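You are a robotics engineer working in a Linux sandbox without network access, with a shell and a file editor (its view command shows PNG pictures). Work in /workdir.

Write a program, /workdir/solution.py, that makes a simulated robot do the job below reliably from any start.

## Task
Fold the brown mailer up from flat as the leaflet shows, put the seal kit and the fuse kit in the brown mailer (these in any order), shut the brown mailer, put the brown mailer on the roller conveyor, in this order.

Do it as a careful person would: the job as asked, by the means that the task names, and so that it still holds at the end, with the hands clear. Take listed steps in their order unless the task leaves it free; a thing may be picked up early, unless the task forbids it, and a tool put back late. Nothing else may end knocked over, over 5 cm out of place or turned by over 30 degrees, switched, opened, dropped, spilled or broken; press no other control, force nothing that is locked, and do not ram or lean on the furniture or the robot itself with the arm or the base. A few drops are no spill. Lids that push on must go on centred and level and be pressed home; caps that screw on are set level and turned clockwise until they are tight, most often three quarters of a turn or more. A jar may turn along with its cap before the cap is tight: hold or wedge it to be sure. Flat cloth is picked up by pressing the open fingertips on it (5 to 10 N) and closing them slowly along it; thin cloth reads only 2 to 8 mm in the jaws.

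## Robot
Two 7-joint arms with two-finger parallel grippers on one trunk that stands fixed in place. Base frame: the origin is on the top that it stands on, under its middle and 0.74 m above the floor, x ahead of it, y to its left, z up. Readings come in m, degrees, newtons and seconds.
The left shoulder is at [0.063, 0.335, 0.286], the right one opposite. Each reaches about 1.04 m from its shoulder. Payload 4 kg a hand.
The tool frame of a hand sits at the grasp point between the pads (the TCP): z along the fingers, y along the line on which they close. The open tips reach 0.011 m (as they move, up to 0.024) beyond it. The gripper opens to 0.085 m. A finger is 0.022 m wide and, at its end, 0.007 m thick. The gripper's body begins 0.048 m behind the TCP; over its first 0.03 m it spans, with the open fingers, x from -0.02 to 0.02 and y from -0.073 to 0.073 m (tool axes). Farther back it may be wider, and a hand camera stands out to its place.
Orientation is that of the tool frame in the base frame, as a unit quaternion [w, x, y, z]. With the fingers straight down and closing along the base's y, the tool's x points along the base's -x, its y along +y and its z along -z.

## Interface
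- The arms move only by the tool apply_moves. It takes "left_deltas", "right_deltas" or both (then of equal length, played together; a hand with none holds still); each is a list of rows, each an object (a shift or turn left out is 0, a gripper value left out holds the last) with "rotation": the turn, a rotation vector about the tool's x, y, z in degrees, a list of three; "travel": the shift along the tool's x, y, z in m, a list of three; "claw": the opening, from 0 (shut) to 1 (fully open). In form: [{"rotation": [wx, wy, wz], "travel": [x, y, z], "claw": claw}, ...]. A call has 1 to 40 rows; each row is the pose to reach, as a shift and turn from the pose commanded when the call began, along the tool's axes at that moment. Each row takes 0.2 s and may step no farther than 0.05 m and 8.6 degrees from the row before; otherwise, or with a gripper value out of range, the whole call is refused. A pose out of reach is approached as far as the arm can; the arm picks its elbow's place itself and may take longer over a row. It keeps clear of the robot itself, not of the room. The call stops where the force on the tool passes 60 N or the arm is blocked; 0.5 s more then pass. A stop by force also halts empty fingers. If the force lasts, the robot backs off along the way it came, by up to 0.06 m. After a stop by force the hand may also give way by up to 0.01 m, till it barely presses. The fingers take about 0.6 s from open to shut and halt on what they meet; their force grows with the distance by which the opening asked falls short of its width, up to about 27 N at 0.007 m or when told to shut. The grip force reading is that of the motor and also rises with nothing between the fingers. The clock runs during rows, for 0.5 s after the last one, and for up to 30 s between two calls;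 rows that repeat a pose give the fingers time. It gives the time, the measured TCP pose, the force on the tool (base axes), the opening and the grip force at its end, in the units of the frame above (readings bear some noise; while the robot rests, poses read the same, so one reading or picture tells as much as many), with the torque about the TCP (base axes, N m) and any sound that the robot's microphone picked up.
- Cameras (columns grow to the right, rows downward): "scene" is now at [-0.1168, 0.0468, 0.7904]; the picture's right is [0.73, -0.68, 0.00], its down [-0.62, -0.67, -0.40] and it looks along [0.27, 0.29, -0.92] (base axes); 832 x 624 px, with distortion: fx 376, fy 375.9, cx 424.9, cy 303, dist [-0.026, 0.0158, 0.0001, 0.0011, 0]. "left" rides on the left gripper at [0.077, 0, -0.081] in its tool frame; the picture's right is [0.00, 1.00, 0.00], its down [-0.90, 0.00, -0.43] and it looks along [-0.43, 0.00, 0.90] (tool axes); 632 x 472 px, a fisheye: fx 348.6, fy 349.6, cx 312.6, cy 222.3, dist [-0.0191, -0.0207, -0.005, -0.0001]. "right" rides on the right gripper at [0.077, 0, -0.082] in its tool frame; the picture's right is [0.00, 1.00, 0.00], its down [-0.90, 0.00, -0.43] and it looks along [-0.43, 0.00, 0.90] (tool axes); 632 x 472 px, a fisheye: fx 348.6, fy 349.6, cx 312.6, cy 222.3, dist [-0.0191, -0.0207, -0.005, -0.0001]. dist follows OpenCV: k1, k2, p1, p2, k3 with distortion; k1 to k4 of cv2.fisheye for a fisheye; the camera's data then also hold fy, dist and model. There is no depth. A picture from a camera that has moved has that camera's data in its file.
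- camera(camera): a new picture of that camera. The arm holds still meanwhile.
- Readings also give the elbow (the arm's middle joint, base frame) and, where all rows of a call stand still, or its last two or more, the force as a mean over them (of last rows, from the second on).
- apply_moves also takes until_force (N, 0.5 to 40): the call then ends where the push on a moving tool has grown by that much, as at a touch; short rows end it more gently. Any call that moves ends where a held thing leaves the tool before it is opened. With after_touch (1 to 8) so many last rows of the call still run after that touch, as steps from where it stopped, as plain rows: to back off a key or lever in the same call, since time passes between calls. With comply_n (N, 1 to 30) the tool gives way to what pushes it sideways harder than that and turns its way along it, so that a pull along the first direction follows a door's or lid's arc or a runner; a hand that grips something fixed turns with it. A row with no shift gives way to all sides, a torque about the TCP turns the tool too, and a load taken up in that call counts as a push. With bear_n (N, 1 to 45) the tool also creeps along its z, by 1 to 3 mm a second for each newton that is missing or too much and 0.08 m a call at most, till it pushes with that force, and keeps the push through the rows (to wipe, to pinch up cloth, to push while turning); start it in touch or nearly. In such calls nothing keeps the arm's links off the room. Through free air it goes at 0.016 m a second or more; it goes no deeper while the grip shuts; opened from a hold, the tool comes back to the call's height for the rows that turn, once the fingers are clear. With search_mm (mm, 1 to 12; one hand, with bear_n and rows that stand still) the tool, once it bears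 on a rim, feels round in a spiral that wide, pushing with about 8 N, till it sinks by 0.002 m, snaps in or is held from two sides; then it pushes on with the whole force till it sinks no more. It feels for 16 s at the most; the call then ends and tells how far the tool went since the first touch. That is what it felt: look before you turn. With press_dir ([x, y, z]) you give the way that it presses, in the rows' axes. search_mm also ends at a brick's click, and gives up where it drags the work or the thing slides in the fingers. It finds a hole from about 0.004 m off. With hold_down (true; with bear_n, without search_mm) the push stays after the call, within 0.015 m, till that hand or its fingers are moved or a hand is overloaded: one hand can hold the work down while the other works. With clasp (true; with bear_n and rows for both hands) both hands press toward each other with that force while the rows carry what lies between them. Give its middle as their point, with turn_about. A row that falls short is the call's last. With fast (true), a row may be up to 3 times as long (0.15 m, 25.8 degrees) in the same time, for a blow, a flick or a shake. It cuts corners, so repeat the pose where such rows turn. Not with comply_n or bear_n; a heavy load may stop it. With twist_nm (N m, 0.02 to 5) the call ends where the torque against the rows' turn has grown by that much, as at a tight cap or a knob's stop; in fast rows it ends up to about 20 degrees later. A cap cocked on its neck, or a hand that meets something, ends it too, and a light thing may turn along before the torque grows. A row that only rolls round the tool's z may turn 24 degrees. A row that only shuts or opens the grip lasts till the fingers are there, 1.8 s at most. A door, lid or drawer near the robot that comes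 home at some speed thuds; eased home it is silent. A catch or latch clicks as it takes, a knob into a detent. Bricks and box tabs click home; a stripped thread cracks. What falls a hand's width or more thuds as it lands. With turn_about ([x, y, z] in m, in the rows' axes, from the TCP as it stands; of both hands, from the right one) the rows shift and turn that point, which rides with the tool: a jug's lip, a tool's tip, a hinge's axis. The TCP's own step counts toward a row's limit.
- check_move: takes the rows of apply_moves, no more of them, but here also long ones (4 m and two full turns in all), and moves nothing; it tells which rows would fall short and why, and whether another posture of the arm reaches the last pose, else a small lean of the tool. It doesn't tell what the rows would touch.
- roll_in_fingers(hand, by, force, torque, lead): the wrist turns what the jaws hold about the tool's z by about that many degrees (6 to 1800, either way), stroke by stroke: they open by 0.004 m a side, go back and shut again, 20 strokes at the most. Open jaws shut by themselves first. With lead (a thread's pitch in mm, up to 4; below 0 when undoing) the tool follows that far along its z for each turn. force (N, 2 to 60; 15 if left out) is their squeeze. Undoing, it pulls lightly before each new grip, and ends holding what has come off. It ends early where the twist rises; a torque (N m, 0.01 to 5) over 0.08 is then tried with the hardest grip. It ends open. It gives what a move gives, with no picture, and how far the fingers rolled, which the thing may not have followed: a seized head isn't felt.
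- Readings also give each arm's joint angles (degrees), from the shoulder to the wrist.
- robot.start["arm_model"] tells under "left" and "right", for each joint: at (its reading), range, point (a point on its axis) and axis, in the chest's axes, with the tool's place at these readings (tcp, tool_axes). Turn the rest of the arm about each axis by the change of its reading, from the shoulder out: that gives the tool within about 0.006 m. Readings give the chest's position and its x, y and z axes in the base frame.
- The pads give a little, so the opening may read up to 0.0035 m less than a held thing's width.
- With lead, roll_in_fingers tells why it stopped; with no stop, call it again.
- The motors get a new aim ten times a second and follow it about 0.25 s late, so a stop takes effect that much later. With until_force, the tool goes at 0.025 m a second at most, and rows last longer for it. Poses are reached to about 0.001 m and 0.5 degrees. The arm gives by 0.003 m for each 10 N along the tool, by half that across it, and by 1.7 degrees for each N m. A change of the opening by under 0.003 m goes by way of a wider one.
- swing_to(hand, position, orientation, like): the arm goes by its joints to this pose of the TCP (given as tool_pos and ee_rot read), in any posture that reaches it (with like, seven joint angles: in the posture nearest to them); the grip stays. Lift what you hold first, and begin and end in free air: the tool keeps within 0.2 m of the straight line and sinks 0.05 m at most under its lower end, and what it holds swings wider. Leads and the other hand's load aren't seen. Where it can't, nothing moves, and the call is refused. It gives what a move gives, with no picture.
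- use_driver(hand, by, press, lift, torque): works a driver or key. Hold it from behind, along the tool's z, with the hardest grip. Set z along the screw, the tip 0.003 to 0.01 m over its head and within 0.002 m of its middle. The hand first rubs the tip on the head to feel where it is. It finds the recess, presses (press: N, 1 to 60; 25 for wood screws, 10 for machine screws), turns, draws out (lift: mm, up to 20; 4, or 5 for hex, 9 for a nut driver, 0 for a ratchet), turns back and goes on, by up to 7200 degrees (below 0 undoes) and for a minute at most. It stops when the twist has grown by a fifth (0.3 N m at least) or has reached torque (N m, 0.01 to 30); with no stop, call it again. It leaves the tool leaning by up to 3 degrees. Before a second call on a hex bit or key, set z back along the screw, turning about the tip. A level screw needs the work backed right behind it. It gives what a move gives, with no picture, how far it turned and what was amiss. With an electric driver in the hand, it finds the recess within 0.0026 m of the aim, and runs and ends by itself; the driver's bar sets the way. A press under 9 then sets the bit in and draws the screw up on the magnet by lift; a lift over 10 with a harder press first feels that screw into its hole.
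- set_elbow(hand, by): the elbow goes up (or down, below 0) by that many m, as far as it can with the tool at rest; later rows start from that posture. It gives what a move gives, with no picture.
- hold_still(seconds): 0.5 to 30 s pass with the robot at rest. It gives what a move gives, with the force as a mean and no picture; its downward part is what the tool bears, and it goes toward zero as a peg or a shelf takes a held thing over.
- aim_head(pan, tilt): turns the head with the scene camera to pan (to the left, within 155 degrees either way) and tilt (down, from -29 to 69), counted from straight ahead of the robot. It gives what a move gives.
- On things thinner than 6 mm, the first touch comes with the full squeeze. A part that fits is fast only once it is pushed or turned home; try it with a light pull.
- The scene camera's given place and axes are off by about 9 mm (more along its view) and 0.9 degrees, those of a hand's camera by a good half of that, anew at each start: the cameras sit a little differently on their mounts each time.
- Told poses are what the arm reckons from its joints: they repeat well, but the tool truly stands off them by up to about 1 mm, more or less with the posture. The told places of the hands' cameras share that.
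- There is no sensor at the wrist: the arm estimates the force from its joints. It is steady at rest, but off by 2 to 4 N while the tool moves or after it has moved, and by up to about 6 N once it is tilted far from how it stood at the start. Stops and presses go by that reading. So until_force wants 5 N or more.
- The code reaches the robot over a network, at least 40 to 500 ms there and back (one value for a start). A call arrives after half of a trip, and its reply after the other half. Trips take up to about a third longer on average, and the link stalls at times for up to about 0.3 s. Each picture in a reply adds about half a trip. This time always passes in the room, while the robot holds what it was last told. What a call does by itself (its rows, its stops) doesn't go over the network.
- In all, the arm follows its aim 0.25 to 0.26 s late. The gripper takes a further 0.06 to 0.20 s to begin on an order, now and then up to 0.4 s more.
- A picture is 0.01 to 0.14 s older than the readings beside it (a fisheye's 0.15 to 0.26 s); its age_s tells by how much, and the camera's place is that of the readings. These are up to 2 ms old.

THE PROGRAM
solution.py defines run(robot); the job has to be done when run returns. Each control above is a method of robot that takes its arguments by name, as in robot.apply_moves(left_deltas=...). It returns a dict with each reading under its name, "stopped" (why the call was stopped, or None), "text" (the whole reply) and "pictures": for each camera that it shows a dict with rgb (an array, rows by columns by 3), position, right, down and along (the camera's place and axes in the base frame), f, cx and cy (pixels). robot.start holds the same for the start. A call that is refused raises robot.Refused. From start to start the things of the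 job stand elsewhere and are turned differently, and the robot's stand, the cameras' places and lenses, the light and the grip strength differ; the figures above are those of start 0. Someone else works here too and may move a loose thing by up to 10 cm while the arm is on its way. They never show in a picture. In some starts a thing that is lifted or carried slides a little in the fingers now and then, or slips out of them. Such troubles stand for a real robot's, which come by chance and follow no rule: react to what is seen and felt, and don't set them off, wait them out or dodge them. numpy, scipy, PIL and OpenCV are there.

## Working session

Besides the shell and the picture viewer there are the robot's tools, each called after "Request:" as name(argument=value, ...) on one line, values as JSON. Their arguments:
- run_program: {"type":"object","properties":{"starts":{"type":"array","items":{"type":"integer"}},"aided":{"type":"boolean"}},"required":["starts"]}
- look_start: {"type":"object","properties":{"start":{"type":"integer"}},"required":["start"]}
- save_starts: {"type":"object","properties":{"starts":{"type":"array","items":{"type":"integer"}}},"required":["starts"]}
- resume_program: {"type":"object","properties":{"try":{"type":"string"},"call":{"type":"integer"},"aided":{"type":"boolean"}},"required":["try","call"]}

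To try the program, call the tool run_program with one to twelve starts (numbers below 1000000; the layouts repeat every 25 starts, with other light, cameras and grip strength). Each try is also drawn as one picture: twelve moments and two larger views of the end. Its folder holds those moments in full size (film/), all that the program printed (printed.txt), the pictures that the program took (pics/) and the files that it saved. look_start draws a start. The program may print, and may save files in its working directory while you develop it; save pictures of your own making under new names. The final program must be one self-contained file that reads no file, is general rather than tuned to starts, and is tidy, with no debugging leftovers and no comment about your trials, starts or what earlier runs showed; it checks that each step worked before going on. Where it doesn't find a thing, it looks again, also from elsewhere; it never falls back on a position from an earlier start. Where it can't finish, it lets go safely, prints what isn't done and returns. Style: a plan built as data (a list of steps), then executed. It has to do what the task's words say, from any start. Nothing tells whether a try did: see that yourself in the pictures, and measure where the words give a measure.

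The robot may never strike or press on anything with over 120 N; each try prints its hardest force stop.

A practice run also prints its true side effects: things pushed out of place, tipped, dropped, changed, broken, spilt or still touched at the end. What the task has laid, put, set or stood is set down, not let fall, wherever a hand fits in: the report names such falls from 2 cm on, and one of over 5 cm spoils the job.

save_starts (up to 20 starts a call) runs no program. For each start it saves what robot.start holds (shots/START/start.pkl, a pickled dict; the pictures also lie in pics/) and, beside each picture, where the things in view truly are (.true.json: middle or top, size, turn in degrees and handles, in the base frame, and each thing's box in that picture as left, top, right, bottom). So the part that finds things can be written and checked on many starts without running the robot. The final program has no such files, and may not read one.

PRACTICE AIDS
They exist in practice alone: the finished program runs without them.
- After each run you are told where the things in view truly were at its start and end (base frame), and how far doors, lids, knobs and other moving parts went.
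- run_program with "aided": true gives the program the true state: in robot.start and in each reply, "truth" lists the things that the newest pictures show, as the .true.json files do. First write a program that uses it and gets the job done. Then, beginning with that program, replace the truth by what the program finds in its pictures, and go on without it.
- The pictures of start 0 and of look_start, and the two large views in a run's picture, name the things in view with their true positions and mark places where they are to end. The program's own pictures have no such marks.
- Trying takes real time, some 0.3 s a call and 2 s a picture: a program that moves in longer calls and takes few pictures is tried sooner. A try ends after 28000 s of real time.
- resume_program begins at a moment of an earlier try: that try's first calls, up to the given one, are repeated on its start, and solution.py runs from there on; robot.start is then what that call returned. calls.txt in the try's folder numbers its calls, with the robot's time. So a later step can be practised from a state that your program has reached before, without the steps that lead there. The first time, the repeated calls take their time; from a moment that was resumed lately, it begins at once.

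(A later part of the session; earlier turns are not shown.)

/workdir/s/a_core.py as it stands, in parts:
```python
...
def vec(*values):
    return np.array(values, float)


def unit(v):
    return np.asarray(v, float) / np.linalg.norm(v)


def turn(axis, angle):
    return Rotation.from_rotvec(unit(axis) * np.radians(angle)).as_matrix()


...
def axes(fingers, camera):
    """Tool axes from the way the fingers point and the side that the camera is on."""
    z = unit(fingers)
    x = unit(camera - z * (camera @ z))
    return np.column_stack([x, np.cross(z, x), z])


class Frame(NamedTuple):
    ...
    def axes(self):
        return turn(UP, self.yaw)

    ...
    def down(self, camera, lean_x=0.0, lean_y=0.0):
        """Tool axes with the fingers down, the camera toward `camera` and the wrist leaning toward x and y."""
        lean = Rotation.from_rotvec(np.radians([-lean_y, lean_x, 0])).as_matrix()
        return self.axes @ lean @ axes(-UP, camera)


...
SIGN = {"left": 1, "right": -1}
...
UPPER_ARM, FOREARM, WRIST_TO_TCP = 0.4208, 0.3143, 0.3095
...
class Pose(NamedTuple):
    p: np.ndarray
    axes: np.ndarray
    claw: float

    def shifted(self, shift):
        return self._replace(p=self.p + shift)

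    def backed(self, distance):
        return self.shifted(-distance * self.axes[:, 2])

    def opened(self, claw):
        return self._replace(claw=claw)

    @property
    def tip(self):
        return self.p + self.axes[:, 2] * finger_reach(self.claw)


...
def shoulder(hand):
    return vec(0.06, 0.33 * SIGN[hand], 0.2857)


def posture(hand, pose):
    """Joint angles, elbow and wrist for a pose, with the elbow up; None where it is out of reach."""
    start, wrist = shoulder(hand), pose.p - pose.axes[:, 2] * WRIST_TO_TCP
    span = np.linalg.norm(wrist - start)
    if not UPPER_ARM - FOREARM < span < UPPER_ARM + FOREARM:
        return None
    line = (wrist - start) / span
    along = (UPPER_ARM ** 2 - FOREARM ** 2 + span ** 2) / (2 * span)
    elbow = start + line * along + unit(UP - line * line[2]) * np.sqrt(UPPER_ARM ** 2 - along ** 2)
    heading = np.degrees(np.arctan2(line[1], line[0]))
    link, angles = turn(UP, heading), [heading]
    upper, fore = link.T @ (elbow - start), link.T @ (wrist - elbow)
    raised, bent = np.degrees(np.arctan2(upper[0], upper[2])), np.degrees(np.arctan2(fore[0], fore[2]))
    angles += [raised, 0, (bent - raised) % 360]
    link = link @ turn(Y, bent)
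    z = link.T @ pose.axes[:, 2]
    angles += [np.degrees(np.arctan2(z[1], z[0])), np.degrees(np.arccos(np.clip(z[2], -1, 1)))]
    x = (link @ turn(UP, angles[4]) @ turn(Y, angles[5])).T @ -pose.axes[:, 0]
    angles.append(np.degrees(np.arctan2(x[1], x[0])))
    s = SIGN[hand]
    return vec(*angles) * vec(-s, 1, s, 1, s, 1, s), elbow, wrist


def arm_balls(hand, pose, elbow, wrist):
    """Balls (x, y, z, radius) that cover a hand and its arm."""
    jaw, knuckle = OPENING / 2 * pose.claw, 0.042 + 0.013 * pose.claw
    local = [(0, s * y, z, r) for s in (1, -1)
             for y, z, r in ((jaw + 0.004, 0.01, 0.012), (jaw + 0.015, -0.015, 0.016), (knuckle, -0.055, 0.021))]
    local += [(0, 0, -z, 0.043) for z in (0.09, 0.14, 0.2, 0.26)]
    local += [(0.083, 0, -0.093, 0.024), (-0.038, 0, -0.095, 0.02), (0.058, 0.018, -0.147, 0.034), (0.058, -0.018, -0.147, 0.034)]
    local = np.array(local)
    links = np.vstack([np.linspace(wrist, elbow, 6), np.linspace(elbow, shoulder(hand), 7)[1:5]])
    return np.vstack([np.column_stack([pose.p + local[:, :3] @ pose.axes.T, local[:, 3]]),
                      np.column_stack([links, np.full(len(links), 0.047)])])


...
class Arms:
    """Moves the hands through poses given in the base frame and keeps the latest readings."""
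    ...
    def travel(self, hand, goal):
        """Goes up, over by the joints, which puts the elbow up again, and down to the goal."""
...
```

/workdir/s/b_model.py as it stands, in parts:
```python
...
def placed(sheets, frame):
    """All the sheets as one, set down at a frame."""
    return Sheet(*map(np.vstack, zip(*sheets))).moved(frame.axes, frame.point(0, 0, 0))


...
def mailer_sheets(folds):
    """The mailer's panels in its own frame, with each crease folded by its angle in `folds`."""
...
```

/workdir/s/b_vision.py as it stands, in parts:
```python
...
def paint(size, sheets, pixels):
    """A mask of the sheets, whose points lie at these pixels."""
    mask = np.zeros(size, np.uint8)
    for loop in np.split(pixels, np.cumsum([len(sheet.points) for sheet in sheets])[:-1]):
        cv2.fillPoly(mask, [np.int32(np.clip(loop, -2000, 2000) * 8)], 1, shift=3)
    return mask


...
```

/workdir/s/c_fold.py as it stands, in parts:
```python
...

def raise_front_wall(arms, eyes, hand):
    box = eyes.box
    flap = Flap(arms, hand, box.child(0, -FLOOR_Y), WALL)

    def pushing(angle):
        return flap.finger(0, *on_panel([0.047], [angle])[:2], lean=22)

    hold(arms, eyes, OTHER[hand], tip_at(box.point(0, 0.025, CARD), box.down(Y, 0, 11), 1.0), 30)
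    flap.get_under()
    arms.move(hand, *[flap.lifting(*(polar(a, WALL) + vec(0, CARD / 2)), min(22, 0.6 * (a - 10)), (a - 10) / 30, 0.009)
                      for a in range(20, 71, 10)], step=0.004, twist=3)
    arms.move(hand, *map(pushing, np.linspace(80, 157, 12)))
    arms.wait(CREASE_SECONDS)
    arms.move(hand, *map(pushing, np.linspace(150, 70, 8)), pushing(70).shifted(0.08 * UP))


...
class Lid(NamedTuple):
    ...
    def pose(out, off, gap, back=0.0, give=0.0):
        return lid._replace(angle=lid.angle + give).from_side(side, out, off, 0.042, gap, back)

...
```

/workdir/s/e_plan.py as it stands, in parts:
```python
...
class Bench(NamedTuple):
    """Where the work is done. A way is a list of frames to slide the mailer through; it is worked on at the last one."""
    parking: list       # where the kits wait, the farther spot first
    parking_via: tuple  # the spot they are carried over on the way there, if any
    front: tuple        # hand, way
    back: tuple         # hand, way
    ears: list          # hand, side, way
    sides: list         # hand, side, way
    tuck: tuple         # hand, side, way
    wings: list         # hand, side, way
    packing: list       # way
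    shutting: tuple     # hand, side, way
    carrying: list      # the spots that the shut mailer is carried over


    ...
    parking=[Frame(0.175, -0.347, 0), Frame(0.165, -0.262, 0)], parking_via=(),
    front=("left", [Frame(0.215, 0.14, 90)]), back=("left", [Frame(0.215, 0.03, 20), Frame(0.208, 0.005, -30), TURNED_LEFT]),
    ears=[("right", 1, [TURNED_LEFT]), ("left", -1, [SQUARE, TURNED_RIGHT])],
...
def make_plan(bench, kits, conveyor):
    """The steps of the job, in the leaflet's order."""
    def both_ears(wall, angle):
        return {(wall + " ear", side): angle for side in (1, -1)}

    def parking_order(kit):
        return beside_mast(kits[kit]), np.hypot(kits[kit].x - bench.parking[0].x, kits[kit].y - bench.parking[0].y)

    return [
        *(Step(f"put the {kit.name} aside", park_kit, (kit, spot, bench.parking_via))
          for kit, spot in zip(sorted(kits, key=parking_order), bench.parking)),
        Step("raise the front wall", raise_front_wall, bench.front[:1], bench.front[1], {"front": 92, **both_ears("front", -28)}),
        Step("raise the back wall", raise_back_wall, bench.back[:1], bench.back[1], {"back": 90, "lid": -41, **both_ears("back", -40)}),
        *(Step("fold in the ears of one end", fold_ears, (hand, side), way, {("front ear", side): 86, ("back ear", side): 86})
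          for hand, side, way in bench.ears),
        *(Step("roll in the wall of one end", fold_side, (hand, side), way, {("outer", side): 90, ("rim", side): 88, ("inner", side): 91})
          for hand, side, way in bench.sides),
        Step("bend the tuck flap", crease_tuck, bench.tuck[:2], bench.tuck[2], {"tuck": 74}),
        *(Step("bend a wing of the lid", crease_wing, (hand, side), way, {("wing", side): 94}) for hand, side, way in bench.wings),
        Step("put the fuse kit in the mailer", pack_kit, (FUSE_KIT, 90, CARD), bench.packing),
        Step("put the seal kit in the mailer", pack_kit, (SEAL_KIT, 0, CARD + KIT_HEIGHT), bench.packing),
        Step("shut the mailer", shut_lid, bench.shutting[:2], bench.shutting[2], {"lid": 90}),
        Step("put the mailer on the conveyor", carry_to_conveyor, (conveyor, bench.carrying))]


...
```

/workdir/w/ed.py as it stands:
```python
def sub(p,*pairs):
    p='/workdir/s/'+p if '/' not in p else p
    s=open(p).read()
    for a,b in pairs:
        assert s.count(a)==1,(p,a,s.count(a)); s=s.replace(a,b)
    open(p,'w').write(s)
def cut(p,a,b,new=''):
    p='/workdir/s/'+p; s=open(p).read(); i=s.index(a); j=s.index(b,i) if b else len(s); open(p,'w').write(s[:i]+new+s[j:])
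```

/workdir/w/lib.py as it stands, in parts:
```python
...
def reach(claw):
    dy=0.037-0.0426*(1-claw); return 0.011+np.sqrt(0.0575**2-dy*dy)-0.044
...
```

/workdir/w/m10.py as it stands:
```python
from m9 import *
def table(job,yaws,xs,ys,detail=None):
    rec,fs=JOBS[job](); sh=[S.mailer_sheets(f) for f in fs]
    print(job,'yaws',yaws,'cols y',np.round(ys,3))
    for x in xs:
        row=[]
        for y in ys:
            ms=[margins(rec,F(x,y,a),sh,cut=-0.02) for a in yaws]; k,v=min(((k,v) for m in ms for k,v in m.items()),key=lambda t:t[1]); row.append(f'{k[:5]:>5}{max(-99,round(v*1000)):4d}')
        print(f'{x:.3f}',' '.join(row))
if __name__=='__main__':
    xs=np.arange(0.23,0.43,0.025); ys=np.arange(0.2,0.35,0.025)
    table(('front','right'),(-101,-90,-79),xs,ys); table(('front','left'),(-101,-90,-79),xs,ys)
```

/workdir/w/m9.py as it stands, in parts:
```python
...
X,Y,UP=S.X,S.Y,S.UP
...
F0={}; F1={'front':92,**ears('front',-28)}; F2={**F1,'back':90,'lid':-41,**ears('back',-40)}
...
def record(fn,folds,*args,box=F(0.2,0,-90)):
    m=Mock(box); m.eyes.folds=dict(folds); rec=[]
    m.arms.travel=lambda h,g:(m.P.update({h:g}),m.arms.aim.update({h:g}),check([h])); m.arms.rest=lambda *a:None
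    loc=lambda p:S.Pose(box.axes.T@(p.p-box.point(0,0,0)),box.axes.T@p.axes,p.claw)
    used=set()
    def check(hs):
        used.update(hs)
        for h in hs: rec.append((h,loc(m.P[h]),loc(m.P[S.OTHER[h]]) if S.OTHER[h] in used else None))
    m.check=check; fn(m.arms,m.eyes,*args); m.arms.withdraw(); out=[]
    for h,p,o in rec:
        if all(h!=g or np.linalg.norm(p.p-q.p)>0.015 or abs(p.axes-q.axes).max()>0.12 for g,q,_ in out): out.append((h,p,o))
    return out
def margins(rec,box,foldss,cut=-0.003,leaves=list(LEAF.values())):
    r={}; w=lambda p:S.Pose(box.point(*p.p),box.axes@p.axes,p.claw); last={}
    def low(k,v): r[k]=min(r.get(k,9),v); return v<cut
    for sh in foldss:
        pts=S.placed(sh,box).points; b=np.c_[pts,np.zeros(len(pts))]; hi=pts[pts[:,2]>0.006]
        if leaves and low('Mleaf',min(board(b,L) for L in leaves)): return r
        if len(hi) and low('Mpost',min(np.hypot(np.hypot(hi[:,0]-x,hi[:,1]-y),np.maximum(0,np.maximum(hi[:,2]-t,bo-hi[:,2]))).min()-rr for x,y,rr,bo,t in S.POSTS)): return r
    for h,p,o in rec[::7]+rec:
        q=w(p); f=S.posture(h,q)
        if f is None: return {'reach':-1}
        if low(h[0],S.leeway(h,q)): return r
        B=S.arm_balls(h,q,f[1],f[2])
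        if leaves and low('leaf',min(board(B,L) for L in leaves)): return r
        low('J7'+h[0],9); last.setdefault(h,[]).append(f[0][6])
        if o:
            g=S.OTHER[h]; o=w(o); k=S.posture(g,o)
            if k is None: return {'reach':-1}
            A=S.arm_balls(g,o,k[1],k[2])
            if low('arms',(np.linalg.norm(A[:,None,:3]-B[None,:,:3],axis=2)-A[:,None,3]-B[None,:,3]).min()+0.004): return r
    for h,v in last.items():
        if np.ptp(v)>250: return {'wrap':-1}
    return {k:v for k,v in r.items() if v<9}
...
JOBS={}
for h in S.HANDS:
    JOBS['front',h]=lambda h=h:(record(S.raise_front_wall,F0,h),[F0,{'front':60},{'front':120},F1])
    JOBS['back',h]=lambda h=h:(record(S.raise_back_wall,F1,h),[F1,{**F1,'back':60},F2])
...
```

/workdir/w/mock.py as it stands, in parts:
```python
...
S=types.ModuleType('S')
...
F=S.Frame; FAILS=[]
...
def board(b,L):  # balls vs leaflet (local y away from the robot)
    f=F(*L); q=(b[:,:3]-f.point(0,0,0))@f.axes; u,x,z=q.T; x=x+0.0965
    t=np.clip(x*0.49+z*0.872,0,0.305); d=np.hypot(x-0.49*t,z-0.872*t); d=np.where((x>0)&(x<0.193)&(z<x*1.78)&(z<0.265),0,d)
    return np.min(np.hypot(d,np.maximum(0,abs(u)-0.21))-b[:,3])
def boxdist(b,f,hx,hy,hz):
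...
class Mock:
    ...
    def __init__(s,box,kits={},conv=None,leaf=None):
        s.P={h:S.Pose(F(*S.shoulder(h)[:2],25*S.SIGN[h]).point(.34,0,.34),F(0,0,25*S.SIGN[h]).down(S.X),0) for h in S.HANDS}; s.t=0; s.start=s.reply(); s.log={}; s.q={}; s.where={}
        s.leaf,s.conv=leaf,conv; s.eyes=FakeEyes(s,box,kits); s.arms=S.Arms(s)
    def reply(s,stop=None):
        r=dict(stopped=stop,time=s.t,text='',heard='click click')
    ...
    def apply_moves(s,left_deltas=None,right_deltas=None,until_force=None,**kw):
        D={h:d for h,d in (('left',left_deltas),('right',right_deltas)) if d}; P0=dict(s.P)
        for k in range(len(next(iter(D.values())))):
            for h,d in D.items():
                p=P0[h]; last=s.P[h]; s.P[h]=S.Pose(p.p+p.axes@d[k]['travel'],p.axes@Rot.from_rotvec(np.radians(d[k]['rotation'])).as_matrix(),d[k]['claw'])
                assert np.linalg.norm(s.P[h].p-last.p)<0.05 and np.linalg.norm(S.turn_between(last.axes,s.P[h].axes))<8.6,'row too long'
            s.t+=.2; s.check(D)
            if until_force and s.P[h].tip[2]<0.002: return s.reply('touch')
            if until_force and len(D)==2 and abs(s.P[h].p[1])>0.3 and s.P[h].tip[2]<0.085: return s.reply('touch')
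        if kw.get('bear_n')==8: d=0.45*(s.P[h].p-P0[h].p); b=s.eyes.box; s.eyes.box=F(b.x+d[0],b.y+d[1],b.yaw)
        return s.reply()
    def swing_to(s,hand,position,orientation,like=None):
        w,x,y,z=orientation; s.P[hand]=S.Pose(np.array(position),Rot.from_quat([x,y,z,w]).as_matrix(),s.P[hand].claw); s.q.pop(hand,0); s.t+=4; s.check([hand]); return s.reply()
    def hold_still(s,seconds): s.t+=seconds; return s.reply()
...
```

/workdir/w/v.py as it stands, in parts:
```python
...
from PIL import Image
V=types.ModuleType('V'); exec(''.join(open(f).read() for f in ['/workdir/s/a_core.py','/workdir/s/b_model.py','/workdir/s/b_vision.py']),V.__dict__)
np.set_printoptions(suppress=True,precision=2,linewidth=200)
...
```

```bash
cd /workdir/w; python3 - <<'E'
from ed import *
sub('a_core.py',('''    claw: float

    def shifted''','''    claw: float
    elbow: float = 0.0  # how far the elbow is swung from straight up toward the arm's own side

    def shifted'''))
cut('a_core.py','def posture','    z = link.T @ pose.axes[:, 2]','''def posture(hand, pose):
    """Joint angles, elbow and wrist for a pose; None where it is out of reach."""
    start, wrist, s = shoulder(hand), pose.p - pose.axes[:, 2] * WRIST_TO_TCP, SIGN[hand]
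    span = np.linalg.norm(wrist - start)
    if not UPPER_ARM - FOREARM < span < UPPER_ARM + FOREARM:
        return None
    line = (wrist - start) / span
    along = (UPPER_ARM ** 2 - FOREARM ** 2 + span ** 2) / (2 * span)
    elbow = start + line * along + turn(line, -s * pose.elbow) @ unit(UP - line * line[2]) * np.sqrt(UPPER_ARM ** 2 - along ** 2)
    link, angles = np.eye(3), []
    for limb in (elbow - start, wrist - elbow, pose.axes[:, 2]):
        x, y, z = link.T @ unit(limb)
        ahead = 1 if angles or x * line[0] + y * line[1] >= 0 else -1
        angles += np.degrees([np.arctan2(ahead * y, ahead * x), ahead * np.arccos(np.clip(z, -1, 1))]).tolist()
        link = link @ turn(UP, angles[-2]) @ turn(Y, angles[-1])
    x, y, _ = link.T @ -pose.axes[:, 0]
    return vec(*angles, np.degrees(np.arctan2(y, x))) * vec(-s, 1, s, 1, s, 1, s), elbow, wrist
@@@''')
cut('a_core.py','@@@','\n\ndef arm_balls','')
sub('c_fold.py',("def raise_front_wall(arms, eyes, hand):\n    box = eyes.box\n",'def raise_front_wall(arms, eyes, hand, elbow):\n    """Lifts the wall and folds it over; `elbow` swings the holding arm out where the other must work close under it."""\n    box = eyes.box\n'),
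("box.down(Y, 0, 11), 1.0), 30)","box.down(Y, 0, 11), 1.0)._replace(elbow=elbow), 30)"))
sub('e_plan.py',('front: tuple        # hand, way','front: tuple        # hand, elbow, way'),('front=("left", [','front=("left", 0, ['),('bench.front[:1], bench.front[1]','bench.front[:2], bench.front[2]'))
sub('/workdir/w/mock.py',("d[k]['claw'])\n","d[k]['claw'],p.elbow)\n"),
("s.P[hand].claw); s.q.pop","s.P[hand].claw,s.swivel); s.q.pop"),
("s.arms=S.Arms(s)\n","s.arms=S.Arms(s); s.swivel=0; tr=s.arms.travel\n        def travel(h,g): s.swivel=g.elbow; tr(h,g)\n        s.arms.travel=travel\n"),
("d=np.where((x>0)&(x<0.193)&(z<x*1.78)&(z<0.265),0,d)\n    return np.min(np.hypot(d,np.maximum(0,abs(u)-0.21))-b[:,3])","d=np.where((x>0)&(x<0.193)&(z<x*1.78)&(z<0.265),0,d)\n    v=np.min(np.hypot(d,np.maximum(0,abs(u)-0.21))-b[:,3]); return v if v!=0 else -0.05"))
s=open('m9.py').read().replace("box.axes.T@p.axes,p.claw)","box.axes.T@p.axes,p.claw,p.elbow)").replace("box.axes@p.axes,p.claw)","box.axes@p.axes,p.claw,p.elbow)").replace("JOBS['front',h]=lambda h=h:(record(S.raise_front_wall,F0,h)","\n    for e in (0,30,45,60): JOBS['front',h,e]=lambda h=h,e=e:(record(S.raise_front_wall,F0,h,e)")
open('m9.py','w').write(s)
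E
sed -n '/^def posture/,/^def arm_balls/p' ../s/a_core.py | tail -5
cat > m11.py <<'E'
from m10 import *
p=S.Pose(S.vec(0.4347,0.4519,0.2744),S.axes(-S.UP,-X),0,-38); print(np.round(S.posture('left',p)[0]),S.posture('left',p)[1])
p=S.Pose(S.vec(0.3745,0.0354,0.2854),S.axes(-S.UP,-X),0,0); print(np.round(S.posture('right',p)[0]),S.posture('right',p)[1])
for e in (30,45,60): table(('front','right',e),(-104,-90,-76),np.arange(0.28,0.41,0.02),np.arange(0.18,0.28,0.015))
E
python3 m11.py
```

```text
    x, y, _ = link.T @ -pose.axes[:, 0]
    return vec(*angles, np.degrees(np.arctan2(y, x))) * vec(-s, 1, s, 1, s, 1, s), elbow, wrist


def arm_balls(hand, pose, elbow, wrist):
[  33.   30.   78.   97.  -30.   78. -130.] [0.23786674 0.21583097 0.64957016]
[ 49.  25.  -0.  79.   0.  77. 131.] [ 0.17505272 -0.19632666  0.66775621]
('front', 'right', 30) yaws (-104, -90, -76) cols y [0.18  0.195 0.21  0.225 0.24  0.255 0.27 ]
0.280 Mleaf -50 Mleaf -50 Mleaf -50 Mleaf -50 Mleaf -50     r -59     r -59
0.300 Mleaf -50 Mleaf -50 Mleaf -50 Mleaf -50 Mleaf -50 Mleaf -50 Mleaf -50
0.320 Mleaf -50 Mleaf -50 Mleaf -50 Mleaf -50 Mleaf -50 Mleaf -50 Mleaf -50
0.340 Mleaf -50 Mleaf -50 Mleaf -50 Mleaf -50 Mleaf -50 Mleaf -50 Mleaf -50
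0.360 Mleaf -50 Mleaf -50 Mleaf -50 Mleaf -50 Mleaf -50 Mleaf -50 Mleaf -50
0.380 Mleaf -50 Mleaf -50 Mleaf -50 Mleaf -50 Mleaf -50 Mleaf -50 Mleaf -50
0.400 Mleaf -50 Mleaf -50 Mleaf -50 Mleaf -50 Mleaf -50 Mleaf -50 Mleaf -50
('front', 'right', 45) yaws (-104, -90, -76) cols y [0.18  0.195 0.21  0.225 0.24  0.255 0.27 ]
0.280 Mleaf -50 Mleaf -50 Mleaf -50 Mleaf -50 Mleaf -50     r -59     r -59
0.300 Mleaf -50 Mleaf -50 Mleaf -50 Mleaf -50 Mleaf -50 Mleaf -50 Mleaf -50
0.320 Mleaf -50 Mleaf -50 Mleaf -50 Mleaf -50 Mleaf -50 Mleaf -50 Mleaf -50
0.340 Mleaf -50 Mleaf -50 Mleaf -50 Mleaf -50 Mleaf -50 Mleaf -50 Mleaf -50
0.360 Mleaf -50 Mleaf -50 Mleaf -50 Mleaf -50 Mleaf -50 Mleaf -50 Mleaf -50
0.380 Mleaf -50 Mleaf -50 Mleaf -50 Mleaf -50 Mleaf -50 Mleaf -50 Mleaf -50
0.400 Mleaf -50 Mleaf -50 Mleaf -50 Mleaf -50 Mleaf -50 Mleaf -50 Mleaf -50
('front', 'right', 60) yaws (-104, -90, -76) cols y [0.18  0.195 0.21  0.225 0.24  0.255 0.27 ]
0.280 Mleaf -50 Mleaf -50 Mleaf -50 Mleaf -50 Mleaf -50     r -59     r -59
0.300 Mleaf -50 Mleaf -50 Mleaf -50 Mleaf -50 Mleaf -50 Mleaf -50 Mleaf -50
0.320 Mleaf -50 Mleaf -50 Mleaf -50 Mleaf -50 Mleaf -50 Mleaf -50 Mleaf -50
0.340 Mleaf -50 Mleaf -50 Mleaf -50 Mleaf -50 Mleaf -50 Mleaf -50 Mleaf -50
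0.360 Mleaf -50 Mleaf -50 Mleaf -50 Mleaf -50 Mleaf -50 Mleaf -50 Mleaf -50
0.380 Mleaf -50 Mleaf -50 Mleaf -50 Mleaf -50 Mleaf -50 Mleaf -50 Mleaf -50
0.400 Mleaf -50 Mleaf -50 Mleaf -50 Mleaf -50 Mleaf -50 Mleaf -50 Mleaf -50
```

```bash
cd /workdir/w; python3 - <<'E'
from ed import *
sub('a_core.py',('''    elbow: float = 0.0  # how far the elbow is swung from straight up toward the arm's own side
''',''),("turn(line, -s * pose.elbow) @ unit(","unit("),('for a pose; None','for a pose, with the elbow up; None'))
sub('c_fold.py',('def raise_front_wall(arms, eyes, hand, elbow):\n    """Lifts the wall and folds it over; `elbow` swings the holding arm out where the other must work close under it."""\n','def raise_front_wall(arms, eyes, hand):\n    """Lifts the wall by its edge and folds it over."""\n'),("._replace(elbow=elbow)",""))
sub('e_plan.py',('front: tuple        # hand, elbow, way','front: tuple        # hand, way'),('front=("left", 0, [','front=("left", ['),('bench.front[:2], bench.front[2]','bench.front[:1], bench.front[1]'))
sub('/workdir/w/mock.py',("d[k]['claw'],p.elbow)\n","d[k]['claw'])\n"),("s.P[hand].claw,s.swivel); s.q.pop","s.P[hand].claw); s.q.pop"),("; s.swivel=0; tr=s.arms.travel\n        def travel(h,g): s.swivel=g.elbow; tr(h,g)\n        s.arms.travel=travel\n","\n"))
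s=open('m9.py').read().replace(",p.elbow)",")").replace("\n    for e in (0,30,45,60): JOBS['front',h,e]=lambda h=h,e=e:(record(S.raise_front_wall,F0,h,e)","JOBS['front',h]=lambda h=h:(record(S.raise_front_wall,F0,h)")
open('m9.py','w').write(s)
E
cat > m11.py <<'E'
from m10 import *
import cv2
m=np.zeros((600,600),np.uint8); sh=S.mailer_sheets({}); m=S.paint((600,600),sh,S.placed(sh,F(0,0,0)).points[:,:2]*1000+300); y,x=np.nonzero(m); print('com',x.mean()-300,y.mean()-300,'rho',np.sqrt(x.var()+y.var()),'mean r',np.hypot(x-x.mean(),y-y.mean()).mean())
A=np.arange
table(('front','left'),(62,75,100),A(0.2,0.27,0.02),A(0.14,0.25,0.02))
table(('back','left'),(-22,-16),A(0.22,0.33,0.02),A(0.2,0.31,0.02))
table(('ears','left',1),(32,38),A(0.2,0.33,0.025),A(0.12,0.29,0.025))
table(('side','left',-1),(-138,-132),A(0.18,0.31,0.025),A(0.0,0.25,0.04))
table(('side','right',1),(-97,-93),A(0.24,0.31,0.0125),A(0.07,0.19,0.02))
table(('wing','right',1),(-90,),A(0.16,0.24,0.0125),A(-0.08,0.05,0.02))
table(('wing','right',1),(-80,),A(0.16,0.24,0.0125),A(-0.08,0.05,0.02))
E
python3 m11.py
```

```text
com 0.008478532166009245 53.26490173476486 rho 136.57413391230597 mean r 127.34601503170087
('front', 'left') yaws (62, 75, 100) cols y [0.14 0.16 0.18 0.2  0.22 0.24]
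0.200  leaf -22  leaf  -8  leaf  -5     r -19     r -35     r -46
0.220  leaf -24  leaf -23  leaf -23  leaf -11     r -19     r -33
0.240 Mleaf -50 Mleaf -50 Mleaf -50  leaf -19     r  -5     r -15
0.260 Mleaf -50 Mleaf -50 Mleaf -50 Mleaf -50  leaf  -9  arms  -9
('back', 'left') yaws (-22, -16) cols y [0.2  0.22 0.24 0.26 0.28 0.3 ]
0.220 Mleaf -50     r  -9     r  -9     r  -7     r  -6     r  -4
0.240 Mleaf -50     r  -2     r  -5     r  -7     r  -9     r -10
0.260 Mleaf -50     r  -3     r  -1     r  -1     r  -3     r  -5
0.280 Mleaf -50     r  -9     r  -7     r  -5     r  -3     r  -1
0.300     r  -2     r  -5     r  -7     r -10     r  -8     r  -6
0.320 Mleaf   2     r   1     r  -2     r  -4     r  -7     r  -9
('ears', 'left', 1) yaws (32, 38) cols y [0.12  0.145 0.17  0.195 0.22  0.245 0.27 ]
0.200  leaf -16     r   2     r   2 Mpost -15 Mpost -34 Mpost -45 Mpost -45
0.225  leaf -15     r  -4     r  -3     r  -2 Mpost -15 Mpost -27 Mpost -25
0.250  wrap -99     r  -9     r  -8     r  -7     r  -6     r  -6  arms -14
0.275  leaf -12     r  -7     r  -8     r  -9     r -10  wrap -99     r  -9
0.300     r -10     r  -8     r  -7     r  -5     r  -5     r  -6     r  -7
0.325 Mleaf -50     r  -8     r -10     r -10     r  -9     r  -7     r  -7
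('side', 'left', -1) yaws (-138, -132) cols y [0.   0.04 0.08 0.12 0.16 0.2  0.24]
0.180  leaf   6     r  -7     r  -5     l  -8     l -16     l -22     l -25
0.205 Mleaf -50     r  10     l   9     l   0     l  -8     l -14     l -17
0.230 Mleaf -50 Mleaf   1     l  15     l   7     l   0     l  -5     l  -8
0.255 Mleaf -50 Mleaf -50 Mleaf   8     l  15     l   8     l   3     l   1
0.280 Mleaf -50 Mleaf -50 Mleaf -50 Mleaf  12  arms  15     l  12     l   9
0.305 Mleaf -50 Mleaf -50 Mleaf -50 Mleaf -50 Mleaf   7  arms  15  arms  15
('side', 'right', 1) yaws (-97, -93) cols y [0.07 0.09 0.11 0.13 0.15 0.17]
0.240     r -16     r -11     r  -6     r  -1     l   1     l  -2
0.253     r -12     r  -8     r  -3     r   2     l   5     l   3
0.265     r  -9     r  -5     r   0     r   5     l   9     l   7
0.278     r  -5     r  -1     r   3     r   8     r  13     l  11
0.290     r  -1     r   2     r   7 Mleaf  11 Mleaf  13     l  15
0.303 Mleaf -50 Mleaf -50 Mleaf -50 Mleaf -50 Mleaf   2 Mleaf   4
('wing', 'right', 1) yaws (-90,) cols y [-0.08 -0.06 -0.04 -0.02  0.    0.02  0.04]
0.160     r   8     r   5     r   2     r  -1     r  -3     r  -4     r  -5
0.173     r  12     r   9     r   6     r   4     r   2     r   1     l  -3
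0.185  leaf   5  leaf   6  leaf   7  leaf   0  leaf  -1  leaf  -2     l  -1
0.198  leaf  -6  leaf  -5  leaf  -4  leaf -11  leaf -12  leaf -13  leaf -12
0.210  leaf -17  leaf -16  leaf -15  leaf -21  leaf -23  leaf -24  leaf -22
0.223  leaf -21  leaf -21  leaf -21  leaf -21  leaf -23  leaf -24  leaf -32
0.235  leaf -21  leaf -22  leaf -28  leaf -27  leaf -32  leaf -34  leaf -39
('wing', 'right', 1) yaws (-80,) cols y [-0.08 -0.06 -0.04 -0.02  0.    0.02  0.04]
0.160  leaf -22  leaf -28  leaf -30  leaf -30  leaf -46  leaf -46  leaf -43
0.173  leaf -28  leaf -27  leaf -37  leaf -41  leaf -47  leaf -47  leaf -47
0.185  leaf -38  leaf -38  leaf -38  leaf -43  leaf -47  leaf -47  leaf -47
0.198  leaf -40  leaf -21  leaf -43  leaf -43  leaf -25  leaf -27  leaf -27
0.210  leaf -26  leaf -32  leaf -29  leaf -27  leaf -33  leaf -38  leaf -37
0.223  leaf -32  leaf -43  leaf -40  leaf -38  leaf -36  leaf -47  leaf -47
0.235  leaf -36  leaf -47  leaf -47  leaf -47  leaf -46  leaf -47  leaf -47
```

```bash
cd /workdir; ls; wc -l s/*.py; cat w/mk
```

```text
__pycache__
old
pics
runs
s
shots
solution.py
start0
w
  341 s/a_core.py
  103 s/b_model.py
  314 s/b_vision.py
  328 s/c_fold.py
  220 s/d_pack.py
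   38 s/dev.py
  116 s/e_plan.py
 1460 total
cd /workdir; if [ "$1" = final ]; then cat s/a_*.py s/b_*.py s/c_*.py s/d_*.py s/e_*.py > solution.py; else cat s/a_*.py s/b_*.py s/c_*.py s/d_*.py s/e_*.py s/dev.py > solution.py; fi; python3 -m py_compile solution.py
```

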